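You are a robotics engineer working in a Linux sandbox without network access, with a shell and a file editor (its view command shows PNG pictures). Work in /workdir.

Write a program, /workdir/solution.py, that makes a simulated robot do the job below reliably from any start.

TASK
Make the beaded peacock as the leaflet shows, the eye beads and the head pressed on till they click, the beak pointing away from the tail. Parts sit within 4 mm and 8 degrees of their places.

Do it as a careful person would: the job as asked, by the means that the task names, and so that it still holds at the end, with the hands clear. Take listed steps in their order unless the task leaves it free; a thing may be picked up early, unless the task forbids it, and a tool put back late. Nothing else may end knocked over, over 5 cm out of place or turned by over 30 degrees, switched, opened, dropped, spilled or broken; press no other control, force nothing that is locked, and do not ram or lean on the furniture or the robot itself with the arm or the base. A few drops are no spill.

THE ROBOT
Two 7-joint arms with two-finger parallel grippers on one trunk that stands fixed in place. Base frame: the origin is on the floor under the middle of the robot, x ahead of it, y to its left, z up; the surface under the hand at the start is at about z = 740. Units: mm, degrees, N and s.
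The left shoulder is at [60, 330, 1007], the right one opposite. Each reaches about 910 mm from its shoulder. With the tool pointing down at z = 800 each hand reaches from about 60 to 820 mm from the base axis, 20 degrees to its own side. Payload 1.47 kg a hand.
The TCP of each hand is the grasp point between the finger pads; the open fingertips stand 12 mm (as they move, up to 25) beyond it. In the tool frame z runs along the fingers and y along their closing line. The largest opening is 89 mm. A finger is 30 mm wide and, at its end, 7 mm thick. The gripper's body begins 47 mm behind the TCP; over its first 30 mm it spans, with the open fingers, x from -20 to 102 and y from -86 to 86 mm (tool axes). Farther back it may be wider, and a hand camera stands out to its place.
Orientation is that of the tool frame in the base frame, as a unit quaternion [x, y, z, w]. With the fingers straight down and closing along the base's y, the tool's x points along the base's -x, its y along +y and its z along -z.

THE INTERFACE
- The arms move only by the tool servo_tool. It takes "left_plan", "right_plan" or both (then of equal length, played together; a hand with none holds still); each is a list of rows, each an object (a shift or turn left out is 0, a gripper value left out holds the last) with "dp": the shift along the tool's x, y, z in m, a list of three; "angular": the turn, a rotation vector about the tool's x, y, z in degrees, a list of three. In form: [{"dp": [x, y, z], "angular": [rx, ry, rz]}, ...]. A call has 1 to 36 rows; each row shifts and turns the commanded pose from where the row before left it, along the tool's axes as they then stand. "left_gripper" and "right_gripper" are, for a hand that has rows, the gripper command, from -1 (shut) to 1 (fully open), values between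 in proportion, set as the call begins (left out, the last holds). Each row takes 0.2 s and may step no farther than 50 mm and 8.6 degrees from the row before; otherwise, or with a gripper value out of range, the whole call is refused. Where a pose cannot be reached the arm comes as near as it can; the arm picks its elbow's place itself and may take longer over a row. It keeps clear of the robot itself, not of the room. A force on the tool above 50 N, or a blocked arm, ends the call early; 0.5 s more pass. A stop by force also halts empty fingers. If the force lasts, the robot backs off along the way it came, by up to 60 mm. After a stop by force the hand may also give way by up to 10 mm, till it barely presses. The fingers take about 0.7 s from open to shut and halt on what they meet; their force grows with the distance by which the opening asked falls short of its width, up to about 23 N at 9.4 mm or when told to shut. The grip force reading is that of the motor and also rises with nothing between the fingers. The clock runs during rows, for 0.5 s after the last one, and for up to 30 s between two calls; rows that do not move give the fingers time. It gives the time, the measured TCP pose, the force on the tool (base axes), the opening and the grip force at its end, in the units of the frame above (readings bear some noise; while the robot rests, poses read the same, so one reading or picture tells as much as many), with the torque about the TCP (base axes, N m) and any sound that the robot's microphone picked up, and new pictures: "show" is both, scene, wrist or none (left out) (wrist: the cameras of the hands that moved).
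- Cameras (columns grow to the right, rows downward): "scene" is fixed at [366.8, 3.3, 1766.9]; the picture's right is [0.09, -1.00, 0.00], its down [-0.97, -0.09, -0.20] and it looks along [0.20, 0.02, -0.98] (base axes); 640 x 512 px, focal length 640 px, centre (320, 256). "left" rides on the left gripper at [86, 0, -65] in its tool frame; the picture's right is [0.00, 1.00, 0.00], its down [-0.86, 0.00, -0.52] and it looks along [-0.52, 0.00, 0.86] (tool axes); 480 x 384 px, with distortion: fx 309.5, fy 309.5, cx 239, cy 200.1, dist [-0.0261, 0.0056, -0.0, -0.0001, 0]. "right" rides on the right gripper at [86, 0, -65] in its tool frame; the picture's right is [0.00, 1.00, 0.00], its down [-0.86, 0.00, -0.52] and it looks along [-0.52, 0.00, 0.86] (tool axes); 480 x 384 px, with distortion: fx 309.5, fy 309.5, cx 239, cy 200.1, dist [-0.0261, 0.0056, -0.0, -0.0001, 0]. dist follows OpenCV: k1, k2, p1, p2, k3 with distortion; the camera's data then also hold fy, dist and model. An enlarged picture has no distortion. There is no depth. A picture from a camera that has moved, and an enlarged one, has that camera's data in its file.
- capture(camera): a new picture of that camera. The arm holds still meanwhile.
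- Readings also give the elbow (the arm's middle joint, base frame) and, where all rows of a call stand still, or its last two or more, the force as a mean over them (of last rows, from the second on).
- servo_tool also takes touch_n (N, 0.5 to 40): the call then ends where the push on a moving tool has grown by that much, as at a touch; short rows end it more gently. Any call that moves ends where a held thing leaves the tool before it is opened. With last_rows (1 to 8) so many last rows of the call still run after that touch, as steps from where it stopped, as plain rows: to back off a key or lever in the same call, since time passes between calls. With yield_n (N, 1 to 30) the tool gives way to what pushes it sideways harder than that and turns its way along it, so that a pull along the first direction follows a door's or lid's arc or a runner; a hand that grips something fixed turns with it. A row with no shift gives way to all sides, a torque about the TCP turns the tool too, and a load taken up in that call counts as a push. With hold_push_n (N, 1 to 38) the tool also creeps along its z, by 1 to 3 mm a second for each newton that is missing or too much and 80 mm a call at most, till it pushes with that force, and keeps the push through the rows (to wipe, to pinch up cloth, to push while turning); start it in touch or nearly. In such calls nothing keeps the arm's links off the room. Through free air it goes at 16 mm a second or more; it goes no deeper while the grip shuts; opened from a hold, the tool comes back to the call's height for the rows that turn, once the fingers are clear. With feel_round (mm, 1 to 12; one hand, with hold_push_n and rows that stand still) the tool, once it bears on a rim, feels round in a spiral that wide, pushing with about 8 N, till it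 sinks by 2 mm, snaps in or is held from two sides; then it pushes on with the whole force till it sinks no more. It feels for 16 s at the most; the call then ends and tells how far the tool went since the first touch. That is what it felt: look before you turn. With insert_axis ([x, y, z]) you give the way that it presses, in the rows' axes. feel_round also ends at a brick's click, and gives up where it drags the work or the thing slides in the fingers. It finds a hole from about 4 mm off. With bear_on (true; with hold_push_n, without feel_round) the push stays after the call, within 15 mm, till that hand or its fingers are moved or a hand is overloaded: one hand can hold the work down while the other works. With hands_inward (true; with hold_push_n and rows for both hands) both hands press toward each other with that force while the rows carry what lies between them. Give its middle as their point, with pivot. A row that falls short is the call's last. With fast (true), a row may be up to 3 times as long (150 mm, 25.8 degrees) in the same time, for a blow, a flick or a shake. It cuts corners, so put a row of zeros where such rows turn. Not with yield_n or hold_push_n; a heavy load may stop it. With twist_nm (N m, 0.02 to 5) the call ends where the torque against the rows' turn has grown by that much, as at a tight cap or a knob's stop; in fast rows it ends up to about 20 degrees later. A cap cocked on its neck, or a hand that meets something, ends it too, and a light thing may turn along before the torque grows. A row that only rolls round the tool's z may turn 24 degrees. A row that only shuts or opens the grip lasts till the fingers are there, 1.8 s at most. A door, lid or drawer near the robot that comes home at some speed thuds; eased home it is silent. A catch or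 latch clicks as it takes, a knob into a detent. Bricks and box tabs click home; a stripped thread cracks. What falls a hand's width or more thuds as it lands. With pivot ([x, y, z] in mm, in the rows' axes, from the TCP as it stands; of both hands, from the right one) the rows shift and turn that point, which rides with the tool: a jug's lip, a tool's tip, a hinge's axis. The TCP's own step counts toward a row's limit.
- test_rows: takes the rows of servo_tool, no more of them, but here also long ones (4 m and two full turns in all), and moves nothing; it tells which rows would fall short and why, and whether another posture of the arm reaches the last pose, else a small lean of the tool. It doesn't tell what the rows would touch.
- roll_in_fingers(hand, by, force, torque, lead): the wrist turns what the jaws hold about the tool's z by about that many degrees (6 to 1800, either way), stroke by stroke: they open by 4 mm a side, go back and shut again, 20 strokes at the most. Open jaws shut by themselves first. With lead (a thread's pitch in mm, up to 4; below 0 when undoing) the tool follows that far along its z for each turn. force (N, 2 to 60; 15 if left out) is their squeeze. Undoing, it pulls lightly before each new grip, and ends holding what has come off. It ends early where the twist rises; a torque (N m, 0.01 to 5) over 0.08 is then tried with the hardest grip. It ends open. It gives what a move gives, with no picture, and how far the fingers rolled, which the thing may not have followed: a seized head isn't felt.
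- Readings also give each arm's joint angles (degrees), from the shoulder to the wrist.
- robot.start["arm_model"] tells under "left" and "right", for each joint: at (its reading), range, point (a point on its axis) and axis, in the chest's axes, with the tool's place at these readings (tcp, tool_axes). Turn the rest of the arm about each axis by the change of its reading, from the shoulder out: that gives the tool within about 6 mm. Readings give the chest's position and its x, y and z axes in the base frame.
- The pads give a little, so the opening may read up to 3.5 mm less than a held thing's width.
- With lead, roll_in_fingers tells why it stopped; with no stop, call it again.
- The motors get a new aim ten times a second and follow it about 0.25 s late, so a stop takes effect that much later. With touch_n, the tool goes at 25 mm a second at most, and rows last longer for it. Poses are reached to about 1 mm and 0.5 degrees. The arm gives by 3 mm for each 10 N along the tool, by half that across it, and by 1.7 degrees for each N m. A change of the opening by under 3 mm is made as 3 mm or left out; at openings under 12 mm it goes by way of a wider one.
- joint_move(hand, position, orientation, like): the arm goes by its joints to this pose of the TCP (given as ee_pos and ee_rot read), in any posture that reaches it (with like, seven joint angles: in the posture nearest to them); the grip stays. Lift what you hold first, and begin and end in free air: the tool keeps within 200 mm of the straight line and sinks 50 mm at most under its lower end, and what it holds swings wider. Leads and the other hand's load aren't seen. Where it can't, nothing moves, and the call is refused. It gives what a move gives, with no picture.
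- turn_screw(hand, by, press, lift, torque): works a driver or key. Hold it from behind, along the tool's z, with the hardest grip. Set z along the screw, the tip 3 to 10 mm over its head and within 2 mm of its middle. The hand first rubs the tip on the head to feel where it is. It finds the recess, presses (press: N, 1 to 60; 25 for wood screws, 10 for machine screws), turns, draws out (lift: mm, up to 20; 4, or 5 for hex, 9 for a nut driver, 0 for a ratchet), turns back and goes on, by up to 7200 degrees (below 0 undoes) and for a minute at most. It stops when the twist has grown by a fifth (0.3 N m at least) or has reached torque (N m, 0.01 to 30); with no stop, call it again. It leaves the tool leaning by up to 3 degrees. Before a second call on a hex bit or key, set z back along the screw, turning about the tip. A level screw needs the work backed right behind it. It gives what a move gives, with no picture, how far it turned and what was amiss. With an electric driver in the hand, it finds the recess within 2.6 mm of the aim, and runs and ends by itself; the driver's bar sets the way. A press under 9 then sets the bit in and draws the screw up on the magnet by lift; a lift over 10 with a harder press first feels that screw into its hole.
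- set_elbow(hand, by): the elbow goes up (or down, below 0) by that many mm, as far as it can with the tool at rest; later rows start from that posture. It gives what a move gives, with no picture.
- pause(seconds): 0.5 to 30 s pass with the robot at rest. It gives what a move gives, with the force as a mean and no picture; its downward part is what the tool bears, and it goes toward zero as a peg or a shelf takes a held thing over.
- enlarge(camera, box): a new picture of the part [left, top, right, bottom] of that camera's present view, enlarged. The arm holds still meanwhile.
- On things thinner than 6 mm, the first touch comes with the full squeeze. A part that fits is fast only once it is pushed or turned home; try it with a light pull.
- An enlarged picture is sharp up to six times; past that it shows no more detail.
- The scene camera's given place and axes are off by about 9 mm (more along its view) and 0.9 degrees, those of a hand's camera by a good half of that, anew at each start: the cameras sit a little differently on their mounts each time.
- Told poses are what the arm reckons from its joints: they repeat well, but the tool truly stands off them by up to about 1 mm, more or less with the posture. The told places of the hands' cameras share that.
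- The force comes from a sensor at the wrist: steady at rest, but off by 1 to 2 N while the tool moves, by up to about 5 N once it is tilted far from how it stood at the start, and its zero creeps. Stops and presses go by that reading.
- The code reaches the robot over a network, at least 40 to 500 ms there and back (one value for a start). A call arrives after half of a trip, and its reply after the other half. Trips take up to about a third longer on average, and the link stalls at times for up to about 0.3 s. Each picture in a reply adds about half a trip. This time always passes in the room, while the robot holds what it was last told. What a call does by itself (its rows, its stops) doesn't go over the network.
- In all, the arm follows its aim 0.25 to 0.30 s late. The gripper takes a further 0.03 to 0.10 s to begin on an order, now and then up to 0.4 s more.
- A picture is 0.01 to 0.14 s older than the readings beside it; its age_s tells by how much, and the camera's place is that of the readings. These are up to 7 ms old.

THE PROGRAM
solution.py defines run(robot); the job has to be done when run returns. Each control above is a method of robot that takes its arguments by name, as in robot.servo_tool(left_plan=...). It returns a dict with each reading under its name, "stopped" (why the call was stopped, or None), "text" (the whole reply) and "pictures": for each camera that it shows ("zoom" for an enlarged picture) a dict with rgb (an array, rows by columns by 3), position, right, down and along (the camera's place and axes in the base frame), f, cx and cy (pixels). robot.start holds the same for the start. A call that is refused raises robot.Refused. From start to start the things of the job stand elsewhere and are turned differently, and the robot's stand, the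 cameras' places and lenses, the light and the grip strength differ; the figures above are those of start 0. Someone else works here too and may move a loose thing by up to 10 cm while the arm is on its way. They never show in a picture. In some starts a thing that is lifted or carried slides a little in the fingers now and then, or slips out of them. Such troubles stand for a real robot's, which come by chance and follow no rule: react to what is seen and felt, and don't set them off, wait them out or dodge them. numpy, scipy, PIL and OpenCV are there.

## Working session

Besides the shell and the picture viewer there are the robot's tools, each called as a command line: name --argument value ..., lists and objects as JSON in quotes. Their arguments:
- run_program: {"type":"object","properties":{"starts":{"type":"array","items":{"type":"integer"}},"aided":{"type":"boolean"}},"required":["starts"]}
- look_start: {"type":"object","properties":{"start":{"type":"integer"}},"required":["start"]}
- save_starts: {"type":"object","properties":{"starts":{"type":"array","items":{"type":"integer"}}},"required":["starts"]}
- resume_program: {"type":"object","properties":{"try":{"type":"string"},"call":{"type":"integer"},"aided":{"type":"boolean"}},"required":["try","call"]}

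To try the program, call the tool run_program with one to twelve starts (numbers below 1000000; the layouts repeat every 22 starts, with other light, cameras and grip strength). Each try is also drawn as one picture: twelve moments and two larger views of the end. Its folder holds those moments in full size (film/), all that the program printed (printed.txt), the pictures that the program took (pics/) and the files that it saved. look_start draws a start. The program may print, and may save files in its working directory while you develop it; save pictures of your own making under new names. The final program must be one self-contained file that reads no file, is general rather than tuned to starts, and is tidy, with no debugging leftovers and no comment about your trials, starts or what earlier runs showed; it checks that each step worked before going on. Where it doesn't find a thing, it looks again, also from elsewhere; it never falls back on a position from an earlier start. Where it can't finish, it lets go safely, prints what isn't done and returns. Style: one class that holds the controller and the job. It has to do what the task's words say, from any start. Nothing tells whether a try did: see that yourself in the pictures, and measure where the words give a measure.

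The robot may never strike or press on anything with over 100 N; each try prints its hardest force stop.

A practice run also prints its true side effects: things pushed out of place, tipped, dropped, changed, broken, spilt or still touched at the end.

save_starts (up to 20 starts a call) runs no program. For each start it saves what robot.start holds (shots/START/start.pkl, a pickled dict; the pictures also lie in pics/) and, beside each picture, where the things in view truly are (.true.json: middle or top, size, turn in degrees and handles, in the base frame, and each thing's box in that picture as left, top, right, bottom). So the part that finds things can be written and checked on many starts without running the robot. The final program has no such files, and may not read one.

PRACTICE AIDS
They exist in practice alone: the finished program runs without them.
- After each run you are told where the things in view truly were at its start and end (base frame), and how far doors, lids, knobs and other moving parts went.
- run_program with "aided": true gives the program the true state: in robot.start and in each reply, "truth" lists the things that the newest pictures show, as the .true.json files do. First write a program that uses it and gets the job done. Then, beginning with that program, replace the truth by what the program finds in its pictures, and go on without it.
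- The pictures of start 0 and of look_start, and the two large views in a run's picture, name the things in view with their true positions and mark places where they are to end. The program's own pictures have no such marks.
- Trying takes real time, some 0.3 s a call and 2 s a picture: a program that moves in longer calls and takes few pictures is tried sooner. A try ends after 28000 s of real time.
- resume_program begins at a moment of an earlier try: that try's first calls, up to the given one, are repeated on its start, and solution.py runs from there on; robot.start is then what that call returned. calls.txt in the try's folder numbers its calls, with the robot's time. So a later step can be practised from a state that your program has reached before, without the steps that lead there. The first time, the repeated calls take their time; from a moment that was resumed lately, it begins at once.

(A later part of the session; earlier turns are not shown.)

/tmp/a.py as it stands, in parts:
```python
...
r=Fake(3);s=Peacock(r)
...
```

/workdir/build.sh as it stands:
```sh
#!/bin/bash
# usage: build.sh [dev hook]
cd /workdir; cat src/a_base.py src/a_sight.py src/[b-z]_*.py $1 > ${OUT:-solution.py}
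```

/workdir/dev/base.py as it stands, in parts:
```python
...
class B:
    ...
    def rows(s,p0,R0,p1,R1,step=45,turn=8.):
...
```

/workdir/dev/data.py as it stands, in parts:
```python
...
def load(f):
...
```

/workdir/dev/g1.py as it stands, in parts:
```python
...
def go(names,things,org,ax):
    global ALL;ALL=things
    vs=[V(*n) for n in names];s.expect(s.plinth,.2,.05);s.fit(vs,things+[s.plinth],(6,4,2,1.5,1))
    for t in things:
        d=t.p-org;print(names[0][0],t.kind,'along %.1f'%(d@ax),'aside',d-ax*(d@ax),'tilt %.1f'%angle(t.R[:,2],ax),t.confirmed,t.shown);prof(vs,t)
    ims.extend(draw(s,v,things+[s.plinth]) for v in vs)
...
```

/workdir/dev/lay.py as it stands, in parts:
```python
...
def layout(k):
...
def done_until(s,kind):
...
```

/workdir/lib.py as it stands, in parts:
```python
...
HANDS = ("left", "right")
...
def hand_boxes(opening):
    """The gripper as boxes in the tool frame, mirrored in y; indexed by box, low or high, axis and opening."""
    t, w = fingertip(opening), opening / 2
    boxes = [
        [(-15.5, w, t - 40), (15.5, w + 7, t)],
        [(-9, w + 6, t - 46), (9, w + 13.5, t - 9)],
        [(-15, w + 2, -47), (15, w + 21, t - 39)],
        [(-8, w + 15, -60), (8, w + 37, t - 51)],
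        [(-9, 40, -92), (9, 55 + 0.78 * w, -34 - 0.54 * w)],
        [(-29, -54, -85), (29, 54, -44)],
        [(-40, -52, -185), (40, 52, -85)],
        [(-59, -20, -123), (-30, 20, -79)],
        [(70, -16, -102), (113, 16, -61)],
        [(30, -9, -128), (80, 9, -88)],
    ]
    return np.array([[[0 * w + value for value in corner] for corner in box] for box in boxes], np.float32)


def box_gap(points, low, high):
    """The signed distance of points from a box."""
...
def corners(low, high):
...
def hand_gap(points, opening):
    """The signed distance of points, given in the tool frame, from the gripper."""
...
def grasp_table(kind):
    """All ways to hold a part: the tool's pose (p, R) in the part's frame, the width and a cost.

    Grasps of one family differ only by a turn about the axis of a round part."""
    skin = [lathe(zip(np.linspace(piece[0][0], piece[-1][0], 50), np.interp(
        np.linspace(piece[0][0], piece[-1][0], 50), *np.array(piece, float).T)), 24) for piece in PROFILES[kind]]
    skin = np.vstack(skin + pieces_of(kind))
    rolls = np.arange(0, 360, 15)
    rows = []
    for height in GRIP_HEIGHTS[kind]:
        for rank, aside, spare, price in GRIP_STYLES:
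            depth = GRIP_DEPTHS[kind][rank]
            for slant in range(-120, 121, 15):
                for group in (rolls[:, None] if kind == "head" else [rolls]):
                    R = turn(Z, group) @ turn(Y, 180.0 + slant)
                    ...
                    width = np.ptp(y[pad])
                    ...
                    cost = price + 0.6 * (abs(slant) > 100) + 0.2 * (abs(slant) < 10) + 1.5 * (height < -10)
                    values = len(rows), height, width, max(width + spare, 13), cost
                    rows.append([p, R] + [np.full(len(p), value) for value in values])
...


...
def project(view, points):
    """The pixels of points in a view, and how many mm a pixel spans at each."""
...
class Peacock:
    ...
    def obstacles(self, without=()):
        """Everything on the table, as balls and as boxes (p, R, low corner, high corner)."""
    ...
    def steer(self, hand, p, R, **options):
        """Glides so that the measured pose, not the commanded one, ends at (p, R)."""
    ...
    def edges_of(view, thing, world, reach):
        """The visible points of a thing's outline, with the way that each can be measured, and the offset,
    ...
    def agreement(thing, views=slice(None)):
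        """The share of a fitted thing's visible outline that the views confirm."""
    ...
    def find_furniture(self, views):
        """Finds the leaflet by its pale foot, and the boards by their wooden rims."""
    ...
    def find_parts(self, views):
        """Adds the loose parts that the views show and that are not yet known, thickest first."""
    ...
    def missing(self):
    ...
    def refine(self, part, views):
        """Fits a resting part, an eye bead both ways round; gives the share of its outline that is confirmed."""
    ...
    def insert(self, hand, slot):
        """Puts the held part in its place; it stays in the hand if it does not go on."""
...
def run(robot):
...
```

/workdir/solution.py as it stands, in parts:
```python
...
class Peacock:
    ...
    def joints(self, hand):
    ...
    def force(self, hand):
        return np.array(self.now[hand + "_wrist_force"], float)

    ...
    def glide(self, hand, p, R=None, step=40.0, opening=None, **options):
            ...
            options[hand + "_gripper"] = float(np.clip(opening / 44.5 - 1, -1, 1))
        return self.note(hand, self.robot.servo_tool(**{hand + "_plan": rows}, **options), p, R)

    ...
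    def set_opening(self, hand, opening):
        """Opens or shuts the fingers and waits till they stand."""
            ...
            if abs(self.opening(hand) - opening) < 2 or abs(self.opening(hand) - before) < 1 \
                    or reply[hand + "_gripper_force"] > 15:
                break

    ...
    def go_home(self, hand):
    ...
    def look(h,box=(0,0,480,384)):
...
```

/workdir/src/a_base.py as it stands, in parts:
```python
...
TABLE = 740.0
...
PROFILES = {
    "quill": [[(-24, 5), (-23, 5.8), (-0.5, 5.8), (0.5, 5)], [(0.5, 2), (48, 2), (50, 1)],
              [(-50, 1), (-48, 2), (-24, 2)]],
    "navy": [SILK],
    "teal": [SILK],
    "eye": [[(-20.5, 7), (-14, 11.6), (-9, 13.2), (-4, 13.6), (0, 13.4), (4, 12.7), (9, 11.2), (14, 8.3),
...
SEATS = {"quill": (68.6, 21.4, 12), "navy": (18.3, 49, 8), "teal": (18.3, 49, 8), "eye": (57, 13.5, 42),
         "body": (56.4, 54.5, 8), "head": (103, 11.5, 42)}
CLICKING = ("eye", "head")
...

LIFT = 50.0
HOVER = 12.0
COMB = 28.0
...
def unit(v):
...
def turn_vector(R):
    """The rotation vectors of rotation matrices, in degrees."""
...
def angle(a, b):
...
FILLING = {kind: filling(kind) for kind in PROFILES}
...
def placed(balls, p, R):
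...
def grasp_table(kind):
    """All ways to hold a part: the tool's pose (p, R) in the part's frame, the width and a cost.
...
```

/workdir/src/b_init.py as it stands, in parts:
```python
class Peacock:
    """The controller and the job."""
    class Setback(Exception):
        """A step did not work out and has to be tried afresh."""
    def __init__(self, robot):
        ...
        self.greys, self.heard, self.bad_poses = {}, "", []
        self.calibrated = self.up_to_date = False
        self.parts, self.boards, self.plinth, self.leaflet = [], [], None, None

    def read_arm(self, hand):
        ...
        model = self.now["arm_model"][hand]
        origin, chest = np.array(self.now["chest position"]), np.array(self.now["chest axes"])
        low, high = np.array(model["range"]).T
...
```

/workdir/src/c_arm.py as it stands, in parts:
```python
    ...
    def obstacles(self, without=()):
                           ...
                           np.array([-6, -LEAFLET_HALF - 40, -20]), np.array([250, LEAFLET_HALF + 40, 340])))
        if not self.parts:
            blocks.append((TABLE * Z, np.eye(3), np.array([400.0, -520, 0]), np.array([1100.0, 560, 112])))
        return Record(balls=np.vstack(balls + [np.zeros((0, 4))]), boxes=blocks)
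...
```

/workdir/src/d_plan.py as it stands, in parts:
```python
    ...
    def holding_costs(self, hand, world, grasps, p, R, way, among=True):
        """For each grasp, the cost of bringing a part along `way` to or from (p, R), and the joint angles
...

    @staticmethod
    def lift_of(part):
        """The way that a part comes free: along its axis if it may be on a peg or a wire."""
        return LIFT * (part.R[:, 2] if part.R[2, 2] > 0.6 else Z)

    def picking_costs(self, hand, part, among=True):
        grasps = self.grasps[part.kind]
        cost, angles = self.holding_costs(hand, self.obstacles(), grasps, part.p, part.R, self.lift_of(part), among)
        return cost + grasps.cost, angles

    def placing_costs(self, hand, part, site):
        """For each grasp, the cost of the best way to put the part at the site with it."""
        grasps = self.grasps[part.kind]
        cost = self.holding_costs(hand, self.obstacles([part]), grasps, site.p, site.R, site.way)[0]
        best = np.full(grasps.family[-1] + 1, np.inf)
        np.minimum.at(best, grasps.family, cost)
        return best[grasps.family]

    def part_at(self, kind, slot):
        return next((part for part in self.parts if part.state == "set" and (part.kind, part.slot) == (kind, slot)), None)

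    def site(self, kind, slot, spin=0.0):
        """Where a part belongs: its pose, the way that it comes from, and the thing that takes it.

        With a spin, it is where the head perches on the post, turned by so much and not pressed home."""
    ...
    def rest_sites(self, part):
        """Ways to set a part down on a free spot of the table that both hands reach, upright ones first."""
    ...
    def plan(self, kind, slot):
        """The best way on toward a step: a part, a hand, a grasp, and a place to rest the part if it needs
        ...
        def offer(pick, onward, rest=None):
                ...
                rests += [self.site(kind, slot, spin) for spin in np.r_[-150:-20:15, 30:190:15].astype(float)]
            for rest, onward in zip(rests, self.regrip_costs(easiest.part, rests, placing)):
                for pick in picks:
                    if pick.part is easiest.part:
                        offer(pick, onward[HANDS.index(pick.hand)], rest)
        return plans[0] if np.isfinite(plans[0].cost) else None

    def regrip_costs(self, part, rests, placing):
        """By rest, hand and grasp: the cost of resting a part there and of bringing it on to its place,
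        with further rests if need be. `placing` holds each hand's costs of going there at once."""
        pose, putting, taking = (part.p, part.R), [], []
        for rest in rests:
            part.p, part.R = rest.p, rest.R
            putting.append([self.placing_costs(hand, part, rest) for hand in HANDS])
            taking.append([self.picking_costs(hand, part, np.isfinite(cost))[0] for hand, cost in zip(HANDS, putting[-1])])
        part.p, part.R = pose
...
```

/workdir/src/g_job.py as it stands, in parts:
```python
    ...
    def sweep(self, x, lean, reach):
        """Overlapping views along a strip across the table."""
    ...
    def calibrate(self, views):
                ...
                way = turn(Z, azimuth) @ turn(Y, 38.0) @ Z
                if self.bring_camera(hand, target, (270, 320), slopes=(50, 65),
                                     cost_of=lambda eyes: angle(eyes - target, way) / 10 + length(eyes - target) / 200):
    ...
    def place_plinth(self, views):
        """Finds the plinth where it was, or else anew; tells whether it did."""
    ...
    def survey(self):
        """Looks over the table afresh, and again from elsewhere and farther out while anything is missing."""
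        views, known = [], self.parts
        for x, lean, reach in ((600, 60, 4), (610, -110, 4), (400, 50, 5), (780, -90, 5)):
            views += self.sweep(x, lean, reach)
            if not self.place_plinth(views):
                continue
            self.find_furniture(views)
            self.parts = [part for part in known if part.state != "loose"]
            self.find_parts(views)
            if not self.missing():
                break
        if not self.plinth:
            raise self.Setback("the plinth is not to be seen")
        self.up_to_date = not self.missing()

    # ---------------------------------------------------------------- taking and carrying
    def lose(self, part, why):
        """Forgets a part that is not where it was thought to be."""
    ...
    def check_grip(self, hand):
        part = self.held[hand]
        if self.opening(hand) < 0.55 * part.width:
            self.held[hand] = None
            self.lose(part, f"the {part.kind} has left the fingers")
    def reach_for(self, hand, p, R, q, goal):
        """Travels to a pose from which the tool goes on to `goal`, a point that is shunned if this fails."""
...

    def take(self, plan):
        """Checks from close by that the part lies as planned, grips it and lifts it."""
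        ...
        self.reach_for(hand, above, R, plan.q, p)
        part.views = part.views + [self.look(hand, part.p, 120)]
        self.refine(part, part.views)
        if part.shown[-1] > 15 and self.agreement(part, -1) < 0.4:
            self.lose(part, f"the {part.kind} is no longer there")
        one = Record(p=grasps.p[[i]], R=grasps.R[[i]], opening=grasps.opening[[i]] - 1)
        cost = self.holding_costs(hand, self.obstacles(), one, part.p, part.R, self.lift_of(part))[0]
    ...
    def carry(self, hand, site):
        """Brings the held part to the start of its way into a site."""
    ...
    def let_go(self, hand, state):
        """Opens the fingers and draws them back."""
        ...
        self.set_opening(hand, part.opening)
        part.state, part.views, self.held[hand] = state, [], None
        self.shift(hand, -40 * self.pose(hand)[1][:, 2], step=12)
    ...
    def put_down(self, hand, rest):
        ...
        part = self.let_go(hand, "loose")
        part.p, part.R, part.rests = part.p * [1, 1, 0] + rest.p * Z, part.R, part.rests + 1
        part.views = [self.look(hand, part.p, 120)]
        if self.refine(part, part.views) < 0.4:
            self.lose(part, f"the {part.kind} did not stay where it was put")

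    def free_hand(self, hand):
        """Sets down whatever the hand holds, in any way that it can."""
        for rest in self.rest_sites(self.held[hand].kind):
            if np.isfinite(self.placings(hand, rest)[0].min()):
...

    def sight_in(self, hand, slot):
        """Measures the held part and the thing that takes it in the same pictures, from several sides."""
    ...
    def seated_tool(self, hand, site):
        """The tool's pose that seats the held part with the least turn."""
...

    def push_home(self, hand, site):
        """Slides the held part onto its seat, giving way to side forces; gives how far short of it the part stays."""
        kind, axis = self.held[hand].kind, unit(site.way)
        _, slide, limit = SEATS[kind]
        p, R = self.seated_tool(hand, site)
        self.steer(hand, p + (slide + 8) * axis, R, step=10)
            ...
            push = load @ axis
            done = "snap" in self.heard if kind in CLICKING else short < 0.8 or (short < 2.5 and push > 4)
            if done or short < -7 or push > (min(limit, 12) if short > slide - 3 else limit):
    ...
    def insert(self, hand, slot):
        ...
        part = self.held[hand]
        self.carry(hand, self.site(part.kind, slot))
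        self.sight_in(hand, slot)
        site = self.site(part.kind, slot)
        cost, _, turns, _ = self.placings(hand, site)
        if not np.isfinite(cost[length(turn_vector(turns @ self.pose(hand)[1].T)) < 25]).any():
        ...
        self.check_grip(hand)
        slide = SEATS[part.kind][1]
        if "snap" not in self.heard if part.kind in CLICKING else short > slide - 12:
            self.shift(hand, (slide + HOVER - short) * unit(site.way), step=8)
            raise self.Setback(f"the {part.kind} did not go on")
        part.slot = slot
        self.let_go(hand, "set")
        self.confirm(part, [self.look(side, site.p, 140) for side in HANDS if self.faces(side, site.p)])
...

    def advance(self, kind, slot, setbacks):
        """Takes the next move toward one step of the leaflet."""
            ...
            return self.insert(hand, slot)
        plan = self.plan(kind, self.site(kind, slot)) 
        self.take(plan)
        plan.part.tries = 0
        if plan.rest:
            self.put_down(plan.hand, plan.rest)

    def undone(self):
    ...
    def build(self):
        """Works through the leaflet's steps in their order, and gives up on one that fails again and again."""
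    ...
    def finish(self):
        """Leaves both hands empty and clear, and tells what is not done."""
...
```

```bash
cd /workdir; cat > /tmp/p.py <<'EOF'
import sys;sys.path.insert(0,'/workdir/dev')
from lay import *
import cProfile,pstats
s=layout(16);done_until(s,'head')
for x in s.parts: x.rests=0
print({k:len(g.p) for k,g in s.grasps.items()})
cProfile.run("s.plan('head',None)",'/tmp/prof');pstats.Stats('/tmp/prof').sort_stats('cumtime').print_stats(16)
EOF
OMP_NUM_THREADS=1 python3 /tmp/p.py | cut -c1-150
```

```text
{'quill': 7416, 'navy': 4080, 'teal': 4080, 'eye': 4080, 'body': 4080, 'head': 6940}
Fri Jan  1 16:02:31 2027    /tmp/prof

         7383923 function calls in 105.784 seconds

   Ordered by: cumulative time
   List reduced from 209 to 16 due to restriction <16>

   ncalls  tottime  percall  cumtime  percall filename:lineno(function)
        1    0.000    0.000  105.784  105.784 {built-in method builtins.exec}
        1    0.000    0.000  105.784  105.784 <string>:1(<module>)
        1    0.000    0.000  105.784  105.784 /workdir/lib.py:747(plan)
      132    0.145    0.001  105.515    0.799 /workdir/lib.py:666(holding_costs)
        1    0.008    0.008  101.345  101.345 /workdir/lib.py:780(regrip_costs)
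       66    0.003    0.000   84.973    1.287 /workdir/lib.py:705(placing_costs)
      264    0.330    0.001   77.199    0.292 /workdir/lib.py:655(path_clearance)
      682   13.229    0.019   76.855    0.113 /workdir/lib.py:641(clearance)
      682    0.712    0.001   40.525    0.059 /workdir/lib.py:206(hand_gap)
     1364   11.820    0.009   26.013    0.019 /workdir/lib.py:177(hand_boxes)
    14101   11.695    0.001   25.308    0.002 /workdir/lib.py:195(box_gap)
       66    0.002    0.000   20.781    0.315 /workdir/lib.py:700(picking_costs)
      390    0.049    0.000   14.142    0.036 /workdir/lib.py:684(<genexpr>)
    63028   13.942    0.000   13.942    0.000 {built-in method numpy.array}
      390    0.006    0.000   13.879    0.036 /workdir/lib.py:549(inverse)
    56404   13.612    0.000   13.612    0.000 /workdir/lib.py:197(<genexpr>)
```

```bash
cd /workdir; python3 - <<'EOF'
def sub(f,a,b):
    s=open(f).read();assert s.count(a)==1,(f,a,s.count(a));open(f,'w').write(s.replace(a,b))
A='src/a_base.py';C='src/c_arm.py'
sub(A,'indexed by box, low or high, axis and opening."""','indexed by box, low or high, and axis."""')
sub(A,'return np.array([[[0 * w + value for value in corner] for corner in box] for box in boxes], np.float32)','return np.float32(boxes)')
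sub(A,'max(width + spare, 13), cost','max(round(width + spare), 13), cost')
s=open(C).read();i=s.index('    @staticmethod\n    def clearance')
s=s[:i]+'''    @staticmethod
    def clearance(world, p, R, opening):
        """The least gap between the gripper and the world, at a stack of poses."""
        points = np.vstack([corners(low, high) for low, high in hand_boxes(opening)])
        points = np.float32(p[:, None] + np.vstack([points, points * [1, -1, 1]]) @ R.transpose(0, 2, 1))
        gap = np.min([box_gap((points - np.float32(at)) @ np.float32(axes), *np.float32([low, high])).min(1)
                      for at, axes, low, high in world.boxes], 0)
        free = np.flatnonzero(gap > -5)
        balls = np.float32(world.balls[box_gap(world.balls[:, :3], p.min(0), p.max(0)) < 240 + world.balls[:, 3]])
        local = balls[:, :3] @ np.float32(R[free]) - np.float32(p[free, None] @ R[free])
        pose, index = np.nonzero(box_gap(local, np.float32([-60, -92, -185]), np.float32([115, 92, 26]))
                                 < balls[:, 3] + 30)
        np.minimum.at(gap, free[pose], hand_gap(local[pose, index], opening) - balls[index, 3])
        return np.minimum(gap, 30)

    def path_clearance(self, world, p, R, openings, shifts):
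        """The least clearance over shifted copies of the poses; a blocked pose is not followed further."""
        gap = np.full(len(p), 30.0)
        for shift in shifts:
            for opening in set(openings[gap > 1]):
                free = (gap > 1) & (openings == opening)
                gap[free] = np.minimum(gap[free], self.clearance(world, (p + shift)[free], R[free], opening))
        return gap
'''
open(C,'w').write(s)
D='src/d_plan.py'
sub(D,'''    def placing_costs(self, hand, part, site):
        """For each grasp, the cost of the best way to put the part at the site with it."""
        grasps = self.grasps[part.kind]
        cost = self.holding_costs(hand, self.obstacles([part]), grasps, site.p, site.R, site.way)[0]''','''    def placing_costs(self, hand, part, site, among=True):
        """For each grasp, the cost of the best way to put the part at the site with it."""
        grasps = self.grasps[part.kind]
        cost = self.holding_costs(hand, self.obstacles([part]), grasps, site.p, site.R, site.way, among)[0]''')
sub(D,'''            for rest, onward in zip(rests, self.regrip_costs(easiest.part, rests, placing)):
                for pick in picks:
                    if pick.part is easiest.part:
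                        offer(pick, onward[HANDS.index(pick.hand)], rest)''','''            picks = [pick for pick in picks if pick.part is easiest.part]
            for rest, onward in zip(rests, self.regrip_costs(picks, rests, placing)):
                for pick in picks:
                    offer(pick, onward[HANDS.index(pick.hand)], rest)''')
sub(D,'def regrip_costs(self, part, rests, placing):','def regrip_costs(self, picks, rests, placing):')
sub(D,'''        pose, putting, taking = (part.p, part.R), [], []
''','''        part, grasps = picks[0].part, self.grasps[picks[0].part.kind]
        possible = np.isfinite([pick.costs for pick in picks]).any(0)
        among = np.isin(grasps.family, grasps.family[possible]) | (grasps.cost < 0.5)
        pose, putting, taking = (part.p, part.R), [], []
''')
sub(D,'putting.append([self.placing_costs(hand, part, rest) for hand in HANDS])','putting.append([self.placing_costs(hand, part, rest, among) for hand in HANDS])')
sub(D,'taking.append([self.picking_costs(hand, part, np.isfinite(cost))[0] for hand, cost in zip(HANDS, putting[-1])])','taking.append([self.picking_costs(hand, part, (grasps.cost < 0.5) | (rest.R[2, 2] < 0.5))[0] for hand in HANDS])')
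EOF
OUT=lib.py ./build.sh; OMP_NUM_THREADS=1 python3 /tmp/p.py | cut -c1-150
```

```text
{'quill': 7416, 'navy': 4080, 'teal': 4080, 'eye': 4080, 'body': 4080, 'head': 6940}
Fri Jan  1 16:03:06 2027    /tmp/prof

         7799905 function calls in 17.596 seconds

   Ordered by: cumulative time
   List reduced from 215 to 16 due to restriction <16>

   ncalls  tottime  percall  cumtime  percall filename:lineno(function)
        1    0.000    0.000   17.596   17.596 {built-in method builtins.exec}
        1    0.000    0.000   17.596   17.596 <string>:1(<module>)
        1    0.000    0.000   17.596   17.596 /workdir/lib.py:748(plan)
      132    0.092    0.001   17.360    0.132 /workdir/lib.py:667(holding_costs)
        1    0.003    0.003   15.539   15.539 /workdir/lib.py:781(regrip_costs)
       66    0.003    0.000    9.375    0.142 /workdir/lib.py:706(placing_costs)
       66    0.002    0.000    8.196    0.124 /workdir/lib.py:701(picking_costs)
      264    0.092    0.000    7.775    0.029 /workdir/lib.py:656(path_clearance)
     2134    2.659    0.001    7.682    0.004 /workdir/lib.py:641(clearance)
      396    0.005    0.000    7.501    0.019 /workdir/lib.py:549(inverse)
      396    0.694    0.002    7.174    0.018 /workdir/lib.py:558(converge)
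     7788    2.152    0.000    4.825    0.001 /workdir/lib.py:536(forward)
    40265    2.142    0.000    4.057    0.000 /workdir/lib.py:195(box_gap)
     2134    0.095    0.000    2.372    0.001 /workdir/lib.py:206(hand_gap)
      396    0.014    0.000    1.925    0.005 /workdir/lib.py:685(<genexpr>)
```

```bash
cd /workdir; python3 - <<'EOF'
def sub(f,a,b):
    s=open(f).read();assert s.count(a)==1,(f,a,s.count(a));open(f,'w').write(s.replace(a,b))
G='src/g_job.py';C='src/c_arm.py';B='src/b_init.py'
sub(C,'''        if not self.parts:
            blocks.append((TABLE * Z, np.eye(3), np.array([400.0, -520, 0]), np.array([1100.0, 560, 112])))''','''        if self.headroom:
            blocks.append((TABLE * Z, np.eye(3), np.array([400.0, -520, 0]), np.array([1100.0, 560, self.headroom])))''')
sub(B,"        self.calibrated = self.up_to_date = False\n","        self.calibrated, self.up_to_date, self.headroom = False, False, TALLEST\n")
sub('src/a_base.py',"LIFT = 50.0\n","TALLEST = 112.0\nLIFT = 50.0\n")
sub(G,'''        views, known = [], self.parts
        for x, lean, reach in ((600, 60, 4), (610, -110, 4), (400, 50, 5), (780, -90, 5)):
            views += self.sweep(x, lean, reach)
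            if not self.place_plinth(views):
                continue
            self.find_furniture(views)
            self.parts = [part for part in known if part.state != "loose"]
            self.find_parts(views)
            if not self.missing():
                break
        if not self.plinth:
            raise self.Setback("the plinth is not to be seen")
        self.up_to_date = not self.missing()
''','''        views, kept = [], [part for part in self.parts if part.state != "loose"]
        for x, lean, reach in ((600, 60, 4), (610, -110, 4), (400, 50, 5), (780, -90, 5)):
            for hand in HANDS:
                self.go_home(hand)
            self.headroom = max([TALLEST] + [part.p[2] + 35 - TABLE for part in kept if part.state == "set"])
            views += self.sweep(x, lean, reach)
            if self.place_plinth(views):
                self.up_to_date, self.headroom, self.parts = True, 0, list(kept)
                self.find_furniture(views)
                self.find_parts(views)
                if not self.missing():
                    break
        if not self.up_to_date:
            raise self.Setback("the plinth is not to be seen")
        self.headroom = 0
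''')
sub(G,'''        part.views = part.views + [self.look(hand, part.p, 120)]
        self.refine(part, part.views)
        if part.shown[-1] > 15 and self.agreement(part, -1) < 0.4:
            self.lose(part, f"the {part.kind} is no longer there")
        one =''','''        self.check_part(hand, part)
        one =''')
sub(G,'''    def take(self, plan):''','''    def check_part(self, hand, part):
        """Makes sure from close by that a loose part is where it was, and measures it anew."""
        part.views = part.views + [self.look(hand, part.p, 120)]
        self.refine(part, part.views)
        if part.shown[-1] > 15 and self.agreement(part, -1) < 0.4:
            self.lose(part, f"the {part.kind} is no longer there")

    def comb(self, parts):
        """Draws one of these hemmed-in parts into the open."""
        plans = [plan for plan in map(self.plan_combing, parts) if plan]
        if not plans:
            self.lose(parts[0], f"no {parts[0].kind} can be brought to its place")
        plan = min(plans, key=lambda plan: plan.cost)
        hand, part, offset = plan.hand, plan.part, plan.p - plan.part.p
        self.set_opening(hand, plan.opening)
        self.reach_for(hand, plan.p + LIFT * Z, plan.R, plan.q, plan.p)
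        self.check_part(hand, part)
        self.steer(hand, part.p + offset + LIFT * Z, plan.R)
        if self.shift(hand, -LIFT * Z, step=4, touch_n=4):
            self.shift(hand, plan.draw, step=2, touch_n=8)
        self.shift(hand, LIFT * Z, step=10)
        self.lose(part, f"the {part.kind} had to be drawn into the open")

    def take(self, plan):''')
sub(G,'''        part.p, part.R, part.rests = part.p * [1, 1, 0] + rest.p * Z, part.R, part.rests + 1
        part.views = [self.look(hand, part.p, 120)]
        if self.refine(part, part.views) < 0.4:
            self.lose(part, f"the {part.kind} did not stay where it was put")
''','''        part.p = part.p * [1, 1, 0] + rest.p * Z
        self.check_part(hand, part)
''')
sub(G,'''        part.state, part.views, self.held[hand] = state, [], None''','''        part.state, part.views, part.rests, self.held[hand] = state, [], part.rests + 1, None''')
sub(G,"for rest in self.rest_sites(self.held[hand].kind):","for rest in self.rest_sites(self.held[hand]):")
sub(G,'''    def sight_in(self, hand, slot):''','''    def sight_in(self, hand, site):''')
sub(G,'''        part = self.held[hand]
        site = self.site(part.kind, slot)
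        host, (p, R) = site.host, self.pose(hand)''','''        part, host, (p, R) = self.held[hand], site.host, self.pose(hand)''')
sub(G,'''        kind, axis = self.held[hand].kind, unit(site.way)
        _, slide, limit = SEATS[kind]
''','''        axis, slide, limit = unit(site.way), site.slide, site.limit
''')
sub(G,'done = "snap" in self.heard if kind in CLICKING else','done = "snap" in self.heard if site.clicks else')
sub(G,'''        self.carry(hand, self.site(part.kind, slot))
        self.sight_in(hand, slot)
        site = self.site(part.kind, slot)
''','''        site = self.site(part.kind, slot, part.spin)
        self.carry(hand, site)
        self.sight_in(hand, site)
        site = self.site(part.kind, slot, part.spin)
''')
sub(G,'''        slide = SEATS[part.kind][1]
        if "snap" not in self.heard if part.kind in CLICKING else short > slide - 12:
            self.shift(hand, (slide + HOVER - short) * unit(site.way), step=8)
            raise self.Setback(f"the {part.kind} did not go on")
        part.slot = slot
''','''        if "snap" not in self.heard if site.clicks else short > max(site.slide - 12, 2.5):
            self.shift(hand, site.way - short * unit(site.way), step=8)
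            raise self.Setback(f"the {part.kind} did not go on")
        if site.spin:
            self.let_go(hand, "loose")
            part.p = part.p - 1.5 * Z
            return self.check_part(hand, part)
        part.slot = slot
''')
sub(G,'def advance(self, kind, slot, setbacks):','def advance(self, kind, slot):')
sub(G,'''        plan = self.plan(kind, self.site(kind, slot)) 
        self.take(plan)
        plan.part.tries = 0
        if plan.rest:
''','''        loose = [part for part in self.parts if (part.kind, part.state) == (kind, "loose")]
        if not loose:
            self.lose(None, f"no {kind} is to be seen")
        plan = self.plan(kind, slot)
        if not plan:
            return self.comb(loose)
        self.take(plan)
        plan.part.tries, plan.part.spin = 0, plan.rest.spin if plan.rest else 0.0
        if plan.rest and not plan.rest.spin:
''')
sub(G,'''                if not self.plinth:
                    self.survey()
                self.advance(*step, setbacks[step])''','''                self.advance(*step)''')
EOF
cat > dev/hook.py <<'EOF'


import functools, pickle, time, traceback, os
np.set_printoptions(precision=1, suppress=True, linewidth=200)
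cv2.setNumThreads(1)
RESUME = None
STOP_AT = None
class Dev:
    calls = 0; s = None; n = 0; truth = {}
    f = open('log.txt', 'w')
def log(*a): print('%4d %5.0f' % (Dev.calls, Dev.s.now['t'] if Dev.s else 0), *a, file=Dev.f, flush=True)
def r1(x): return np.round(x, 1).tolist()
class Spy:
    def __init__(s, robot): s.r = robot; s.start = robot.start; s.Refused = robot.Refused
    def __getattr__(s, name):
        def call(**k):
            Dev.calls += 1
            try: r = getattr(s.r, name)(**k)
            except s.Refused as e:
                log('REFUSED', name, {a: r1(b) for a, b in k.items() if a in ('position', 'like')}, k.get('hand'), r1(Dev.s.joints(k['hand'])) if 'hand' in k else '', e); raise
            if r.get('stopped') and 'touch_n' not in k: log('STOPPED', name, r['stopped'])
            if r.get('heard'): log('HEARD', r['heard'])
            if Dev.trace and name == 'servo_tool':
                h = 'left' if 'left_plan' in k else 'right'
                Dev.trace(h, r, k)
            return r
        return call
Dev.trace = None
def overlay(s, v, things, centre, size=340):
    im = np.ascontiguousarray(np.clip(v.image * 130, 0, 255).astype(np.uint8)[..., ::-1])
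    w = s.obstacles(things); w.balls = np.vstack([w.balls[w.balls[:, 3] > 1]] + [placed(FILLING[t.kind], t.p, t.R) for t in things if t.kind in FILLING]); w.boxes = [b for b in w.boxes if b[3][2] < 50] + v.blocks
    for t in things:
        P, ways, off, noise, st = s.edges_of(v, t, w, 1.2)
        for a, o, n, q in zip(project(v, P)[0], off, noise, st):
            cv2.circle(im, tuple(np.round(a * 16).astype(int)), 10, (0, 255, 0) if q > 0 and abs(o) < 2.5 * n else (0, 255, 255) if q > 0 else (0, 0, 255), -1, cv2.LINE_AA, 4)
    return im
def dump(s, tag, views, things):
    Dev.n += 1
    ims = [cv2.resize(overlay(s, v, things, None), (480, 384), interpolation=cv2.INTER_AREA) for v in views[-4:]]
    if ims: cv2.imwrite('o%03d_%s.jpg' % (Dev.n, tag), np.hstack(ims), [1, 88]); return 'o%03d' % Dev.n
def wrap(name):
    def deco(f):
        old = getattr(Peacock, name)
        setattr(Peacock, name, lambda s, *a, **k: f(lambda: old(s, *a, **k), s, *a, **k))
    return deco
@wrap('fit')
def _(go, s, views, things, *a, **k): Dev.views, Dev.things = views, things; return go()
@wrap('survey')
def _(go, s):
    log('survey')
    try: go()
    finally: log('surveyed', s.plinth and (r1(s.plinth.p), r1(turn_vector(s.plinth.R)[2]), 'agree %.2f' % s.agreement(s.plinth)), 'missing', s.missing(), [(p.kind, *np.round(p.p).astype(int).tolist()) for p in s.parts if p.state == 'loose'])
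@wrap('travel')
def _(go, s, hand, p, R, q):
    ok = go()
    if not ok: log('TRAVEL FAILED', hand, r1(p), 'at', r1(s.pose(hand)[0]), 'q', r1(s.joints(hand)), 'want', r1(q), s.now['stopped'])
    return ok
@wrap('bring_camera')
def _(go, s, hand, *a, **k):
    ok = go()
    if not ok: log('NO CAMERA PLACE', hand)
    return ok
@wrap('plan')
def _(go, s, kind, slot):
    t = time.process_time(); p = go()
    if p:
        g = s.grasps[kind]; i = p.grasp
        log('== plan', kind, slot, p.hand, 'cost %.1f' % p.cost, r1(p.part.p), 'up %.2f' % p.part.R[2, 2], 'slant %.0f h %.0f w %.1f gc %.1f' % (angle(-g.R[i][:, 2], Z), g.height[i], g.width[i], g.cost[i]), p.rest and ('rest', r1(p.rest.p), p.rest.spin), 'cpu %.0f' % (time.process_time() - t))
    else: log('== no plan', kind, slot)
    return p
@wrap('check_part')
def _(go, s, hand, part):
    p0 = part.p; n = Dev.n
    try: go()
    finally: log('check', part.kind, 'moved', r1(part.p - p0), 'agree %.2f of %d' % (s.agreement(part, -1), part.shown[-1]), dump(s, 'check', part.views[-1:], [part]))
@wrap('take')
def _(go, s, plan):
    go(); log('took', 'opening %.1f of %.1f' % (s.opening(plan.hand), plan.part.width), 'grip', s.now[plan.hand + '_gripper_force'])
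@wrap('sight_in')
def _(go, s, hand, site):
    part = s.held[hand]; g0 = part.grip; h0 = site.host.p; pl = s.plinth.p
    try: go()
    finally: log('sight', 'grip', r1(part.grip[0] - g0[0]), r1(turn_vector(part.grip[1] @ g0[1].T)), 'host', r1(site.host.p - h0), 'plinth', r1(s.plinth.p - pl), 'agree', [(t.confirmed.astype(int).tolist(), t.shown.tolist()) for t in Dev.things], dump(s, 'sight', Dev.views, Dev.things))
@wrap('push_home')
def _(go, s, hand, site):
    p, R = s.seated_tool(hand, site); z = s.force(hand); rows = []
    Dev.trace = lambda h, r, k: rows.append('%s F%s' % (r1((np.array(r[h + '_ee_pos']) - p) @ site.R), r1((np.array(r[h + '_wrist_force']) - z) @ site.R)) + ('*' if r.get('heard') else ''))
    try: short = go(); log('push short %.1f' % short, 'opening', s.opening(hand)); return short
    finally: Dev.trace = None; log('   ', ' | '.join(rows[1:]).replace(', ', ' '))
@wrap('confirm')
def _(go, s, part, views):
    try: go()
    finally:
        site = s.site(part.kind, part.slot); log('confirm', r1((part.p - site.p) @ site.R), 'tilt %.1f' % angle(part.R[:, 2], site.R[:, 2]), 'roll %.0f' % angle(part.R[:, 0], site.R[:, 0]) * (part.kind == 'head'), part.confirmed.astype(int).tolist(), part.shown.tolist(), dump(s, 'confirm', views, [part]))
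@wrap('advance')
def _(go, s, kind, slot):
    if STOP_AT and kind == STOP_AT: raise KeyboardInterrupt
    if not any(s.held.values()) and s.up_to_date:
        st = {k: v for k, v in vars(s).items() if k not in ('robot', 'now', 'grasps')}
        st['parts'] = [Record(**{**vars(p), 'views': []}) for p in s.parts]
        pickle.dump(st, open('state%04d.pkl' % Dev.calls, 'wb'))
    try: go()
    except s.Setback as e: log('SETBACK', kind, slot, e); raise
def run(robot):
    if RESUME:
        st = pickle.load(open(RESUME, 'rb')); Dev.calls = int(RESUME[-8:-4])
        s = Peacock.__new__(Peacock); vars(s).update(st); s.robot, s.now = Spy(robot), robot.start; s.grasps = {kind: grasp_table(kind) for kind in PROFILES}
    else: s = Peacock(Spy(robot))
    Dev.s = s
    try: s.build()
    except KeyboardInterrupt: pass
    except Exception: log(traceback.format_exc()); print(traceback.format_exc()[-600:]); return
    s.finish(); log('end', 'cpu %.0f' % time.process_time(), s.undone())
EOF
./build.sh dev/hook.py; python3 -m pyflakes solution.py 2>&1 | head
```

```text
python3.13: No module named pyflakes
```

run_program --starts '[0,8]'

```text
start 0: the program ran to its end; ended at 914 s after 501 calls; force stops 0; side effects: none; picture: runs/018_start0/film.png
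truly, at the start (base frame, mm): peacock plinth middle [594.0, -12.0, 785.0], turned 174.0 degrees; quill middle [682.0, 365.0, 799.0], turned 90.0 degrees; large navy silk bead middle [569.0, 157.0, 757.0], turned -169.0 degrees; quill middle [682.0, 323.0, 799.0], turned 90.0 degrees; large teal silk bead middle [525.0, 296.0, 757.0], turned -87.0 degrees; quill middle [682.0, 281.0, 799.0], turned 90.0 degrees; large navy silk bead middle [580.0, 242.0, 766.0], turned -88.0 degrees; quill middle [682.0, 239.0, 799.0], turned 90.0 degrees; large teal silk bead middle [534.0, 201.0, 757.0], turned -27.0 degrees; quill middle [682.0, 197.0, 799.0], turned 90.0 degrees; large navy silk bead middle [612.0, 288.0, 766.0], turned 102.0 degrees; lapis body bead middle [594.0, -360.0, 761.0], turned 177.0 degrees; eye bead middle [743.0, -199.0, 753.0], turned 21.0 degrees; eye bead middle [596.0, -225.0, 762.0], turned 80.0 degrees; eye bead middle [737.0, -235.0, 753.0], turned 55.0 degrees; eye bead middle [668.0, -296.0, 762.0], turned 85.0 degrees
truly, at the end (base frame, mm): peacock plinth middle [594.0, -12.0, 785.0], turned 174.0 degrees; quill middle [543.0, -33.0, 826.0], turned -86.0 degrees; large navy silk bead middle [529.0, -31.0, 839.0], turned -81.0 degrees; quill middle [639.0, -45.0, 826.0], turned 72.0 degrees; large teal silk bead middle [625.0, -43.0, 858.0], turned 88.0 degrees; quill middle [617.0, -42.0, 841.0], turned 89.0 degrees; large navy silk bead middle [653.0, -47.0, 839.0], turned 143.0 degrees; quill middle [564.0, -34.0, 841.0], turned -83.0 degrees; large teal silk bead middle [556.0, -32.0, 858.0], turned 144.0 degrees; quill middle [592.0, -37.0, 846.0], turned 99.0 degrees; large navy silk bead middle [593.0, -37.0, 865.0], turned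 80.0 degrees; lapis body bead middle [597.0, 12.0, 797.0], turned -1.0 degrees; eye bead middle [541.0, -30.0, 894.0], turned -76.0 degrees; eye bead middle [501.0, -28.0, 866.0], turned -27.0 degrees; eye bead middle [594.0, -36.0, 904.0], turned -114.0 degrees; eye bead middle [640.0, -46.0, 894.0], turned 154.0 degrees
The peacock is complete.

start 8: the program ran to its end; ended at 1212 s after 744 calls; force stops 0; side effects: none; picture: runs/018_start8/film.png
truly, at the start (base frame, mm): peacock plinth middle [690.0, 1.0, 785.0], turned 169.0 degrees; quill middle [731.0, 315.0, 799.0], turned 90.0 degrees; large navy silk bead middle [653.0, 312.0, 766.0], turned 144.0 degrees; quill middle [732.0, 273.0, 799.0], turned 90.0 degrees; large teal silk bead middle [571.0, 190.0, 757.0], turned 32.0 degrees; quill middle [732.0, 231.0, 799.0], turned 90.0 degrees; large navy silk bead middle [582.0, 247.0, 757.0], turned 31.0 degrees; quill middle [732.0, 189.0, 799.0], turned 90.0 degrees; large teal silk bead middle [689.0, 150.0, 766.0], turned -65.0 degrees; quill middle [732.0, 147.0, 799.0], turned 90.0 degrees; large navy silk bead middle [778.0, 249.0, 757.0], turned 150.0 degrees; lapis body bead middle [560.0, -406.0, 761.0], turned 3.0 degrees; eye bead middle [796.0, -186.0, 753.0], turned 7.0 degrees; eye bead middle [656.0, -310.0, 762.0], turned -160.0 degrees; eye bead middle [797.0, -348.0, 753.0], turned -105.0 degrees; eye bead middle [744.0, -235.0, 762.0], turned 86.0 degrees
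truly, at the end (base frame, mm): peacock plinth middle [690.0, 1.0, 785.0], turned 169.0 degrees; quill middle [732.0, -34.0, 826.0], turned 69.0 degrees; large navy silk bead middle [746.0, -36.0, 839.0], turned -134.0 degrees; quill middle [638.0, -14.0, 826.0], turned -67.0 degrees; large teal silk bead middle [718.0, -33.0, 858.0], turned 28.0 degrees; quill middle [711.0, -31.0, 841.0], turned 92.0 degrees; large navy silk bead middle [624.0, -11.0, 839.0], turned -5.0 degrees; quill middle [659.0, -18.0, 841.0], turned -116.0 degrees; large teal silk bead middle [651.0, -16.0, 858.0], turned 115.0 degrees; quill middle [686.0, -24.0, 846.0], turned 95.0 degrees; large navy silk bead middle [686.0, -24.0, 865.0], turned 126.0 degrees; lapis body bead middle [694.0, 24.0, 797.0], turned 173.0 degrees; eye bead middle [688.0, -24.0, 904.0], turned -122.0 degrees; eye bead middle [773.0, -41.0, 866.0], turned -175.0 degrees; eye bead middle [636.0, -12.0, 894.0], turned -70.0 degrees; eye bead middle [733.0, -37.0, 894.0], turned 172.0 degrees
navy: the hand did not get there
navy: the hand did not get there
navy: the hand did not get there
eye: the eye did not go on
eye: the peacock is not where it was
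eye: the peacock is not where it was
eye: the eye did not go on
eye: the hand did not get there
eye: the eye is not to be seen in the fingers
The peacock is complete.
```

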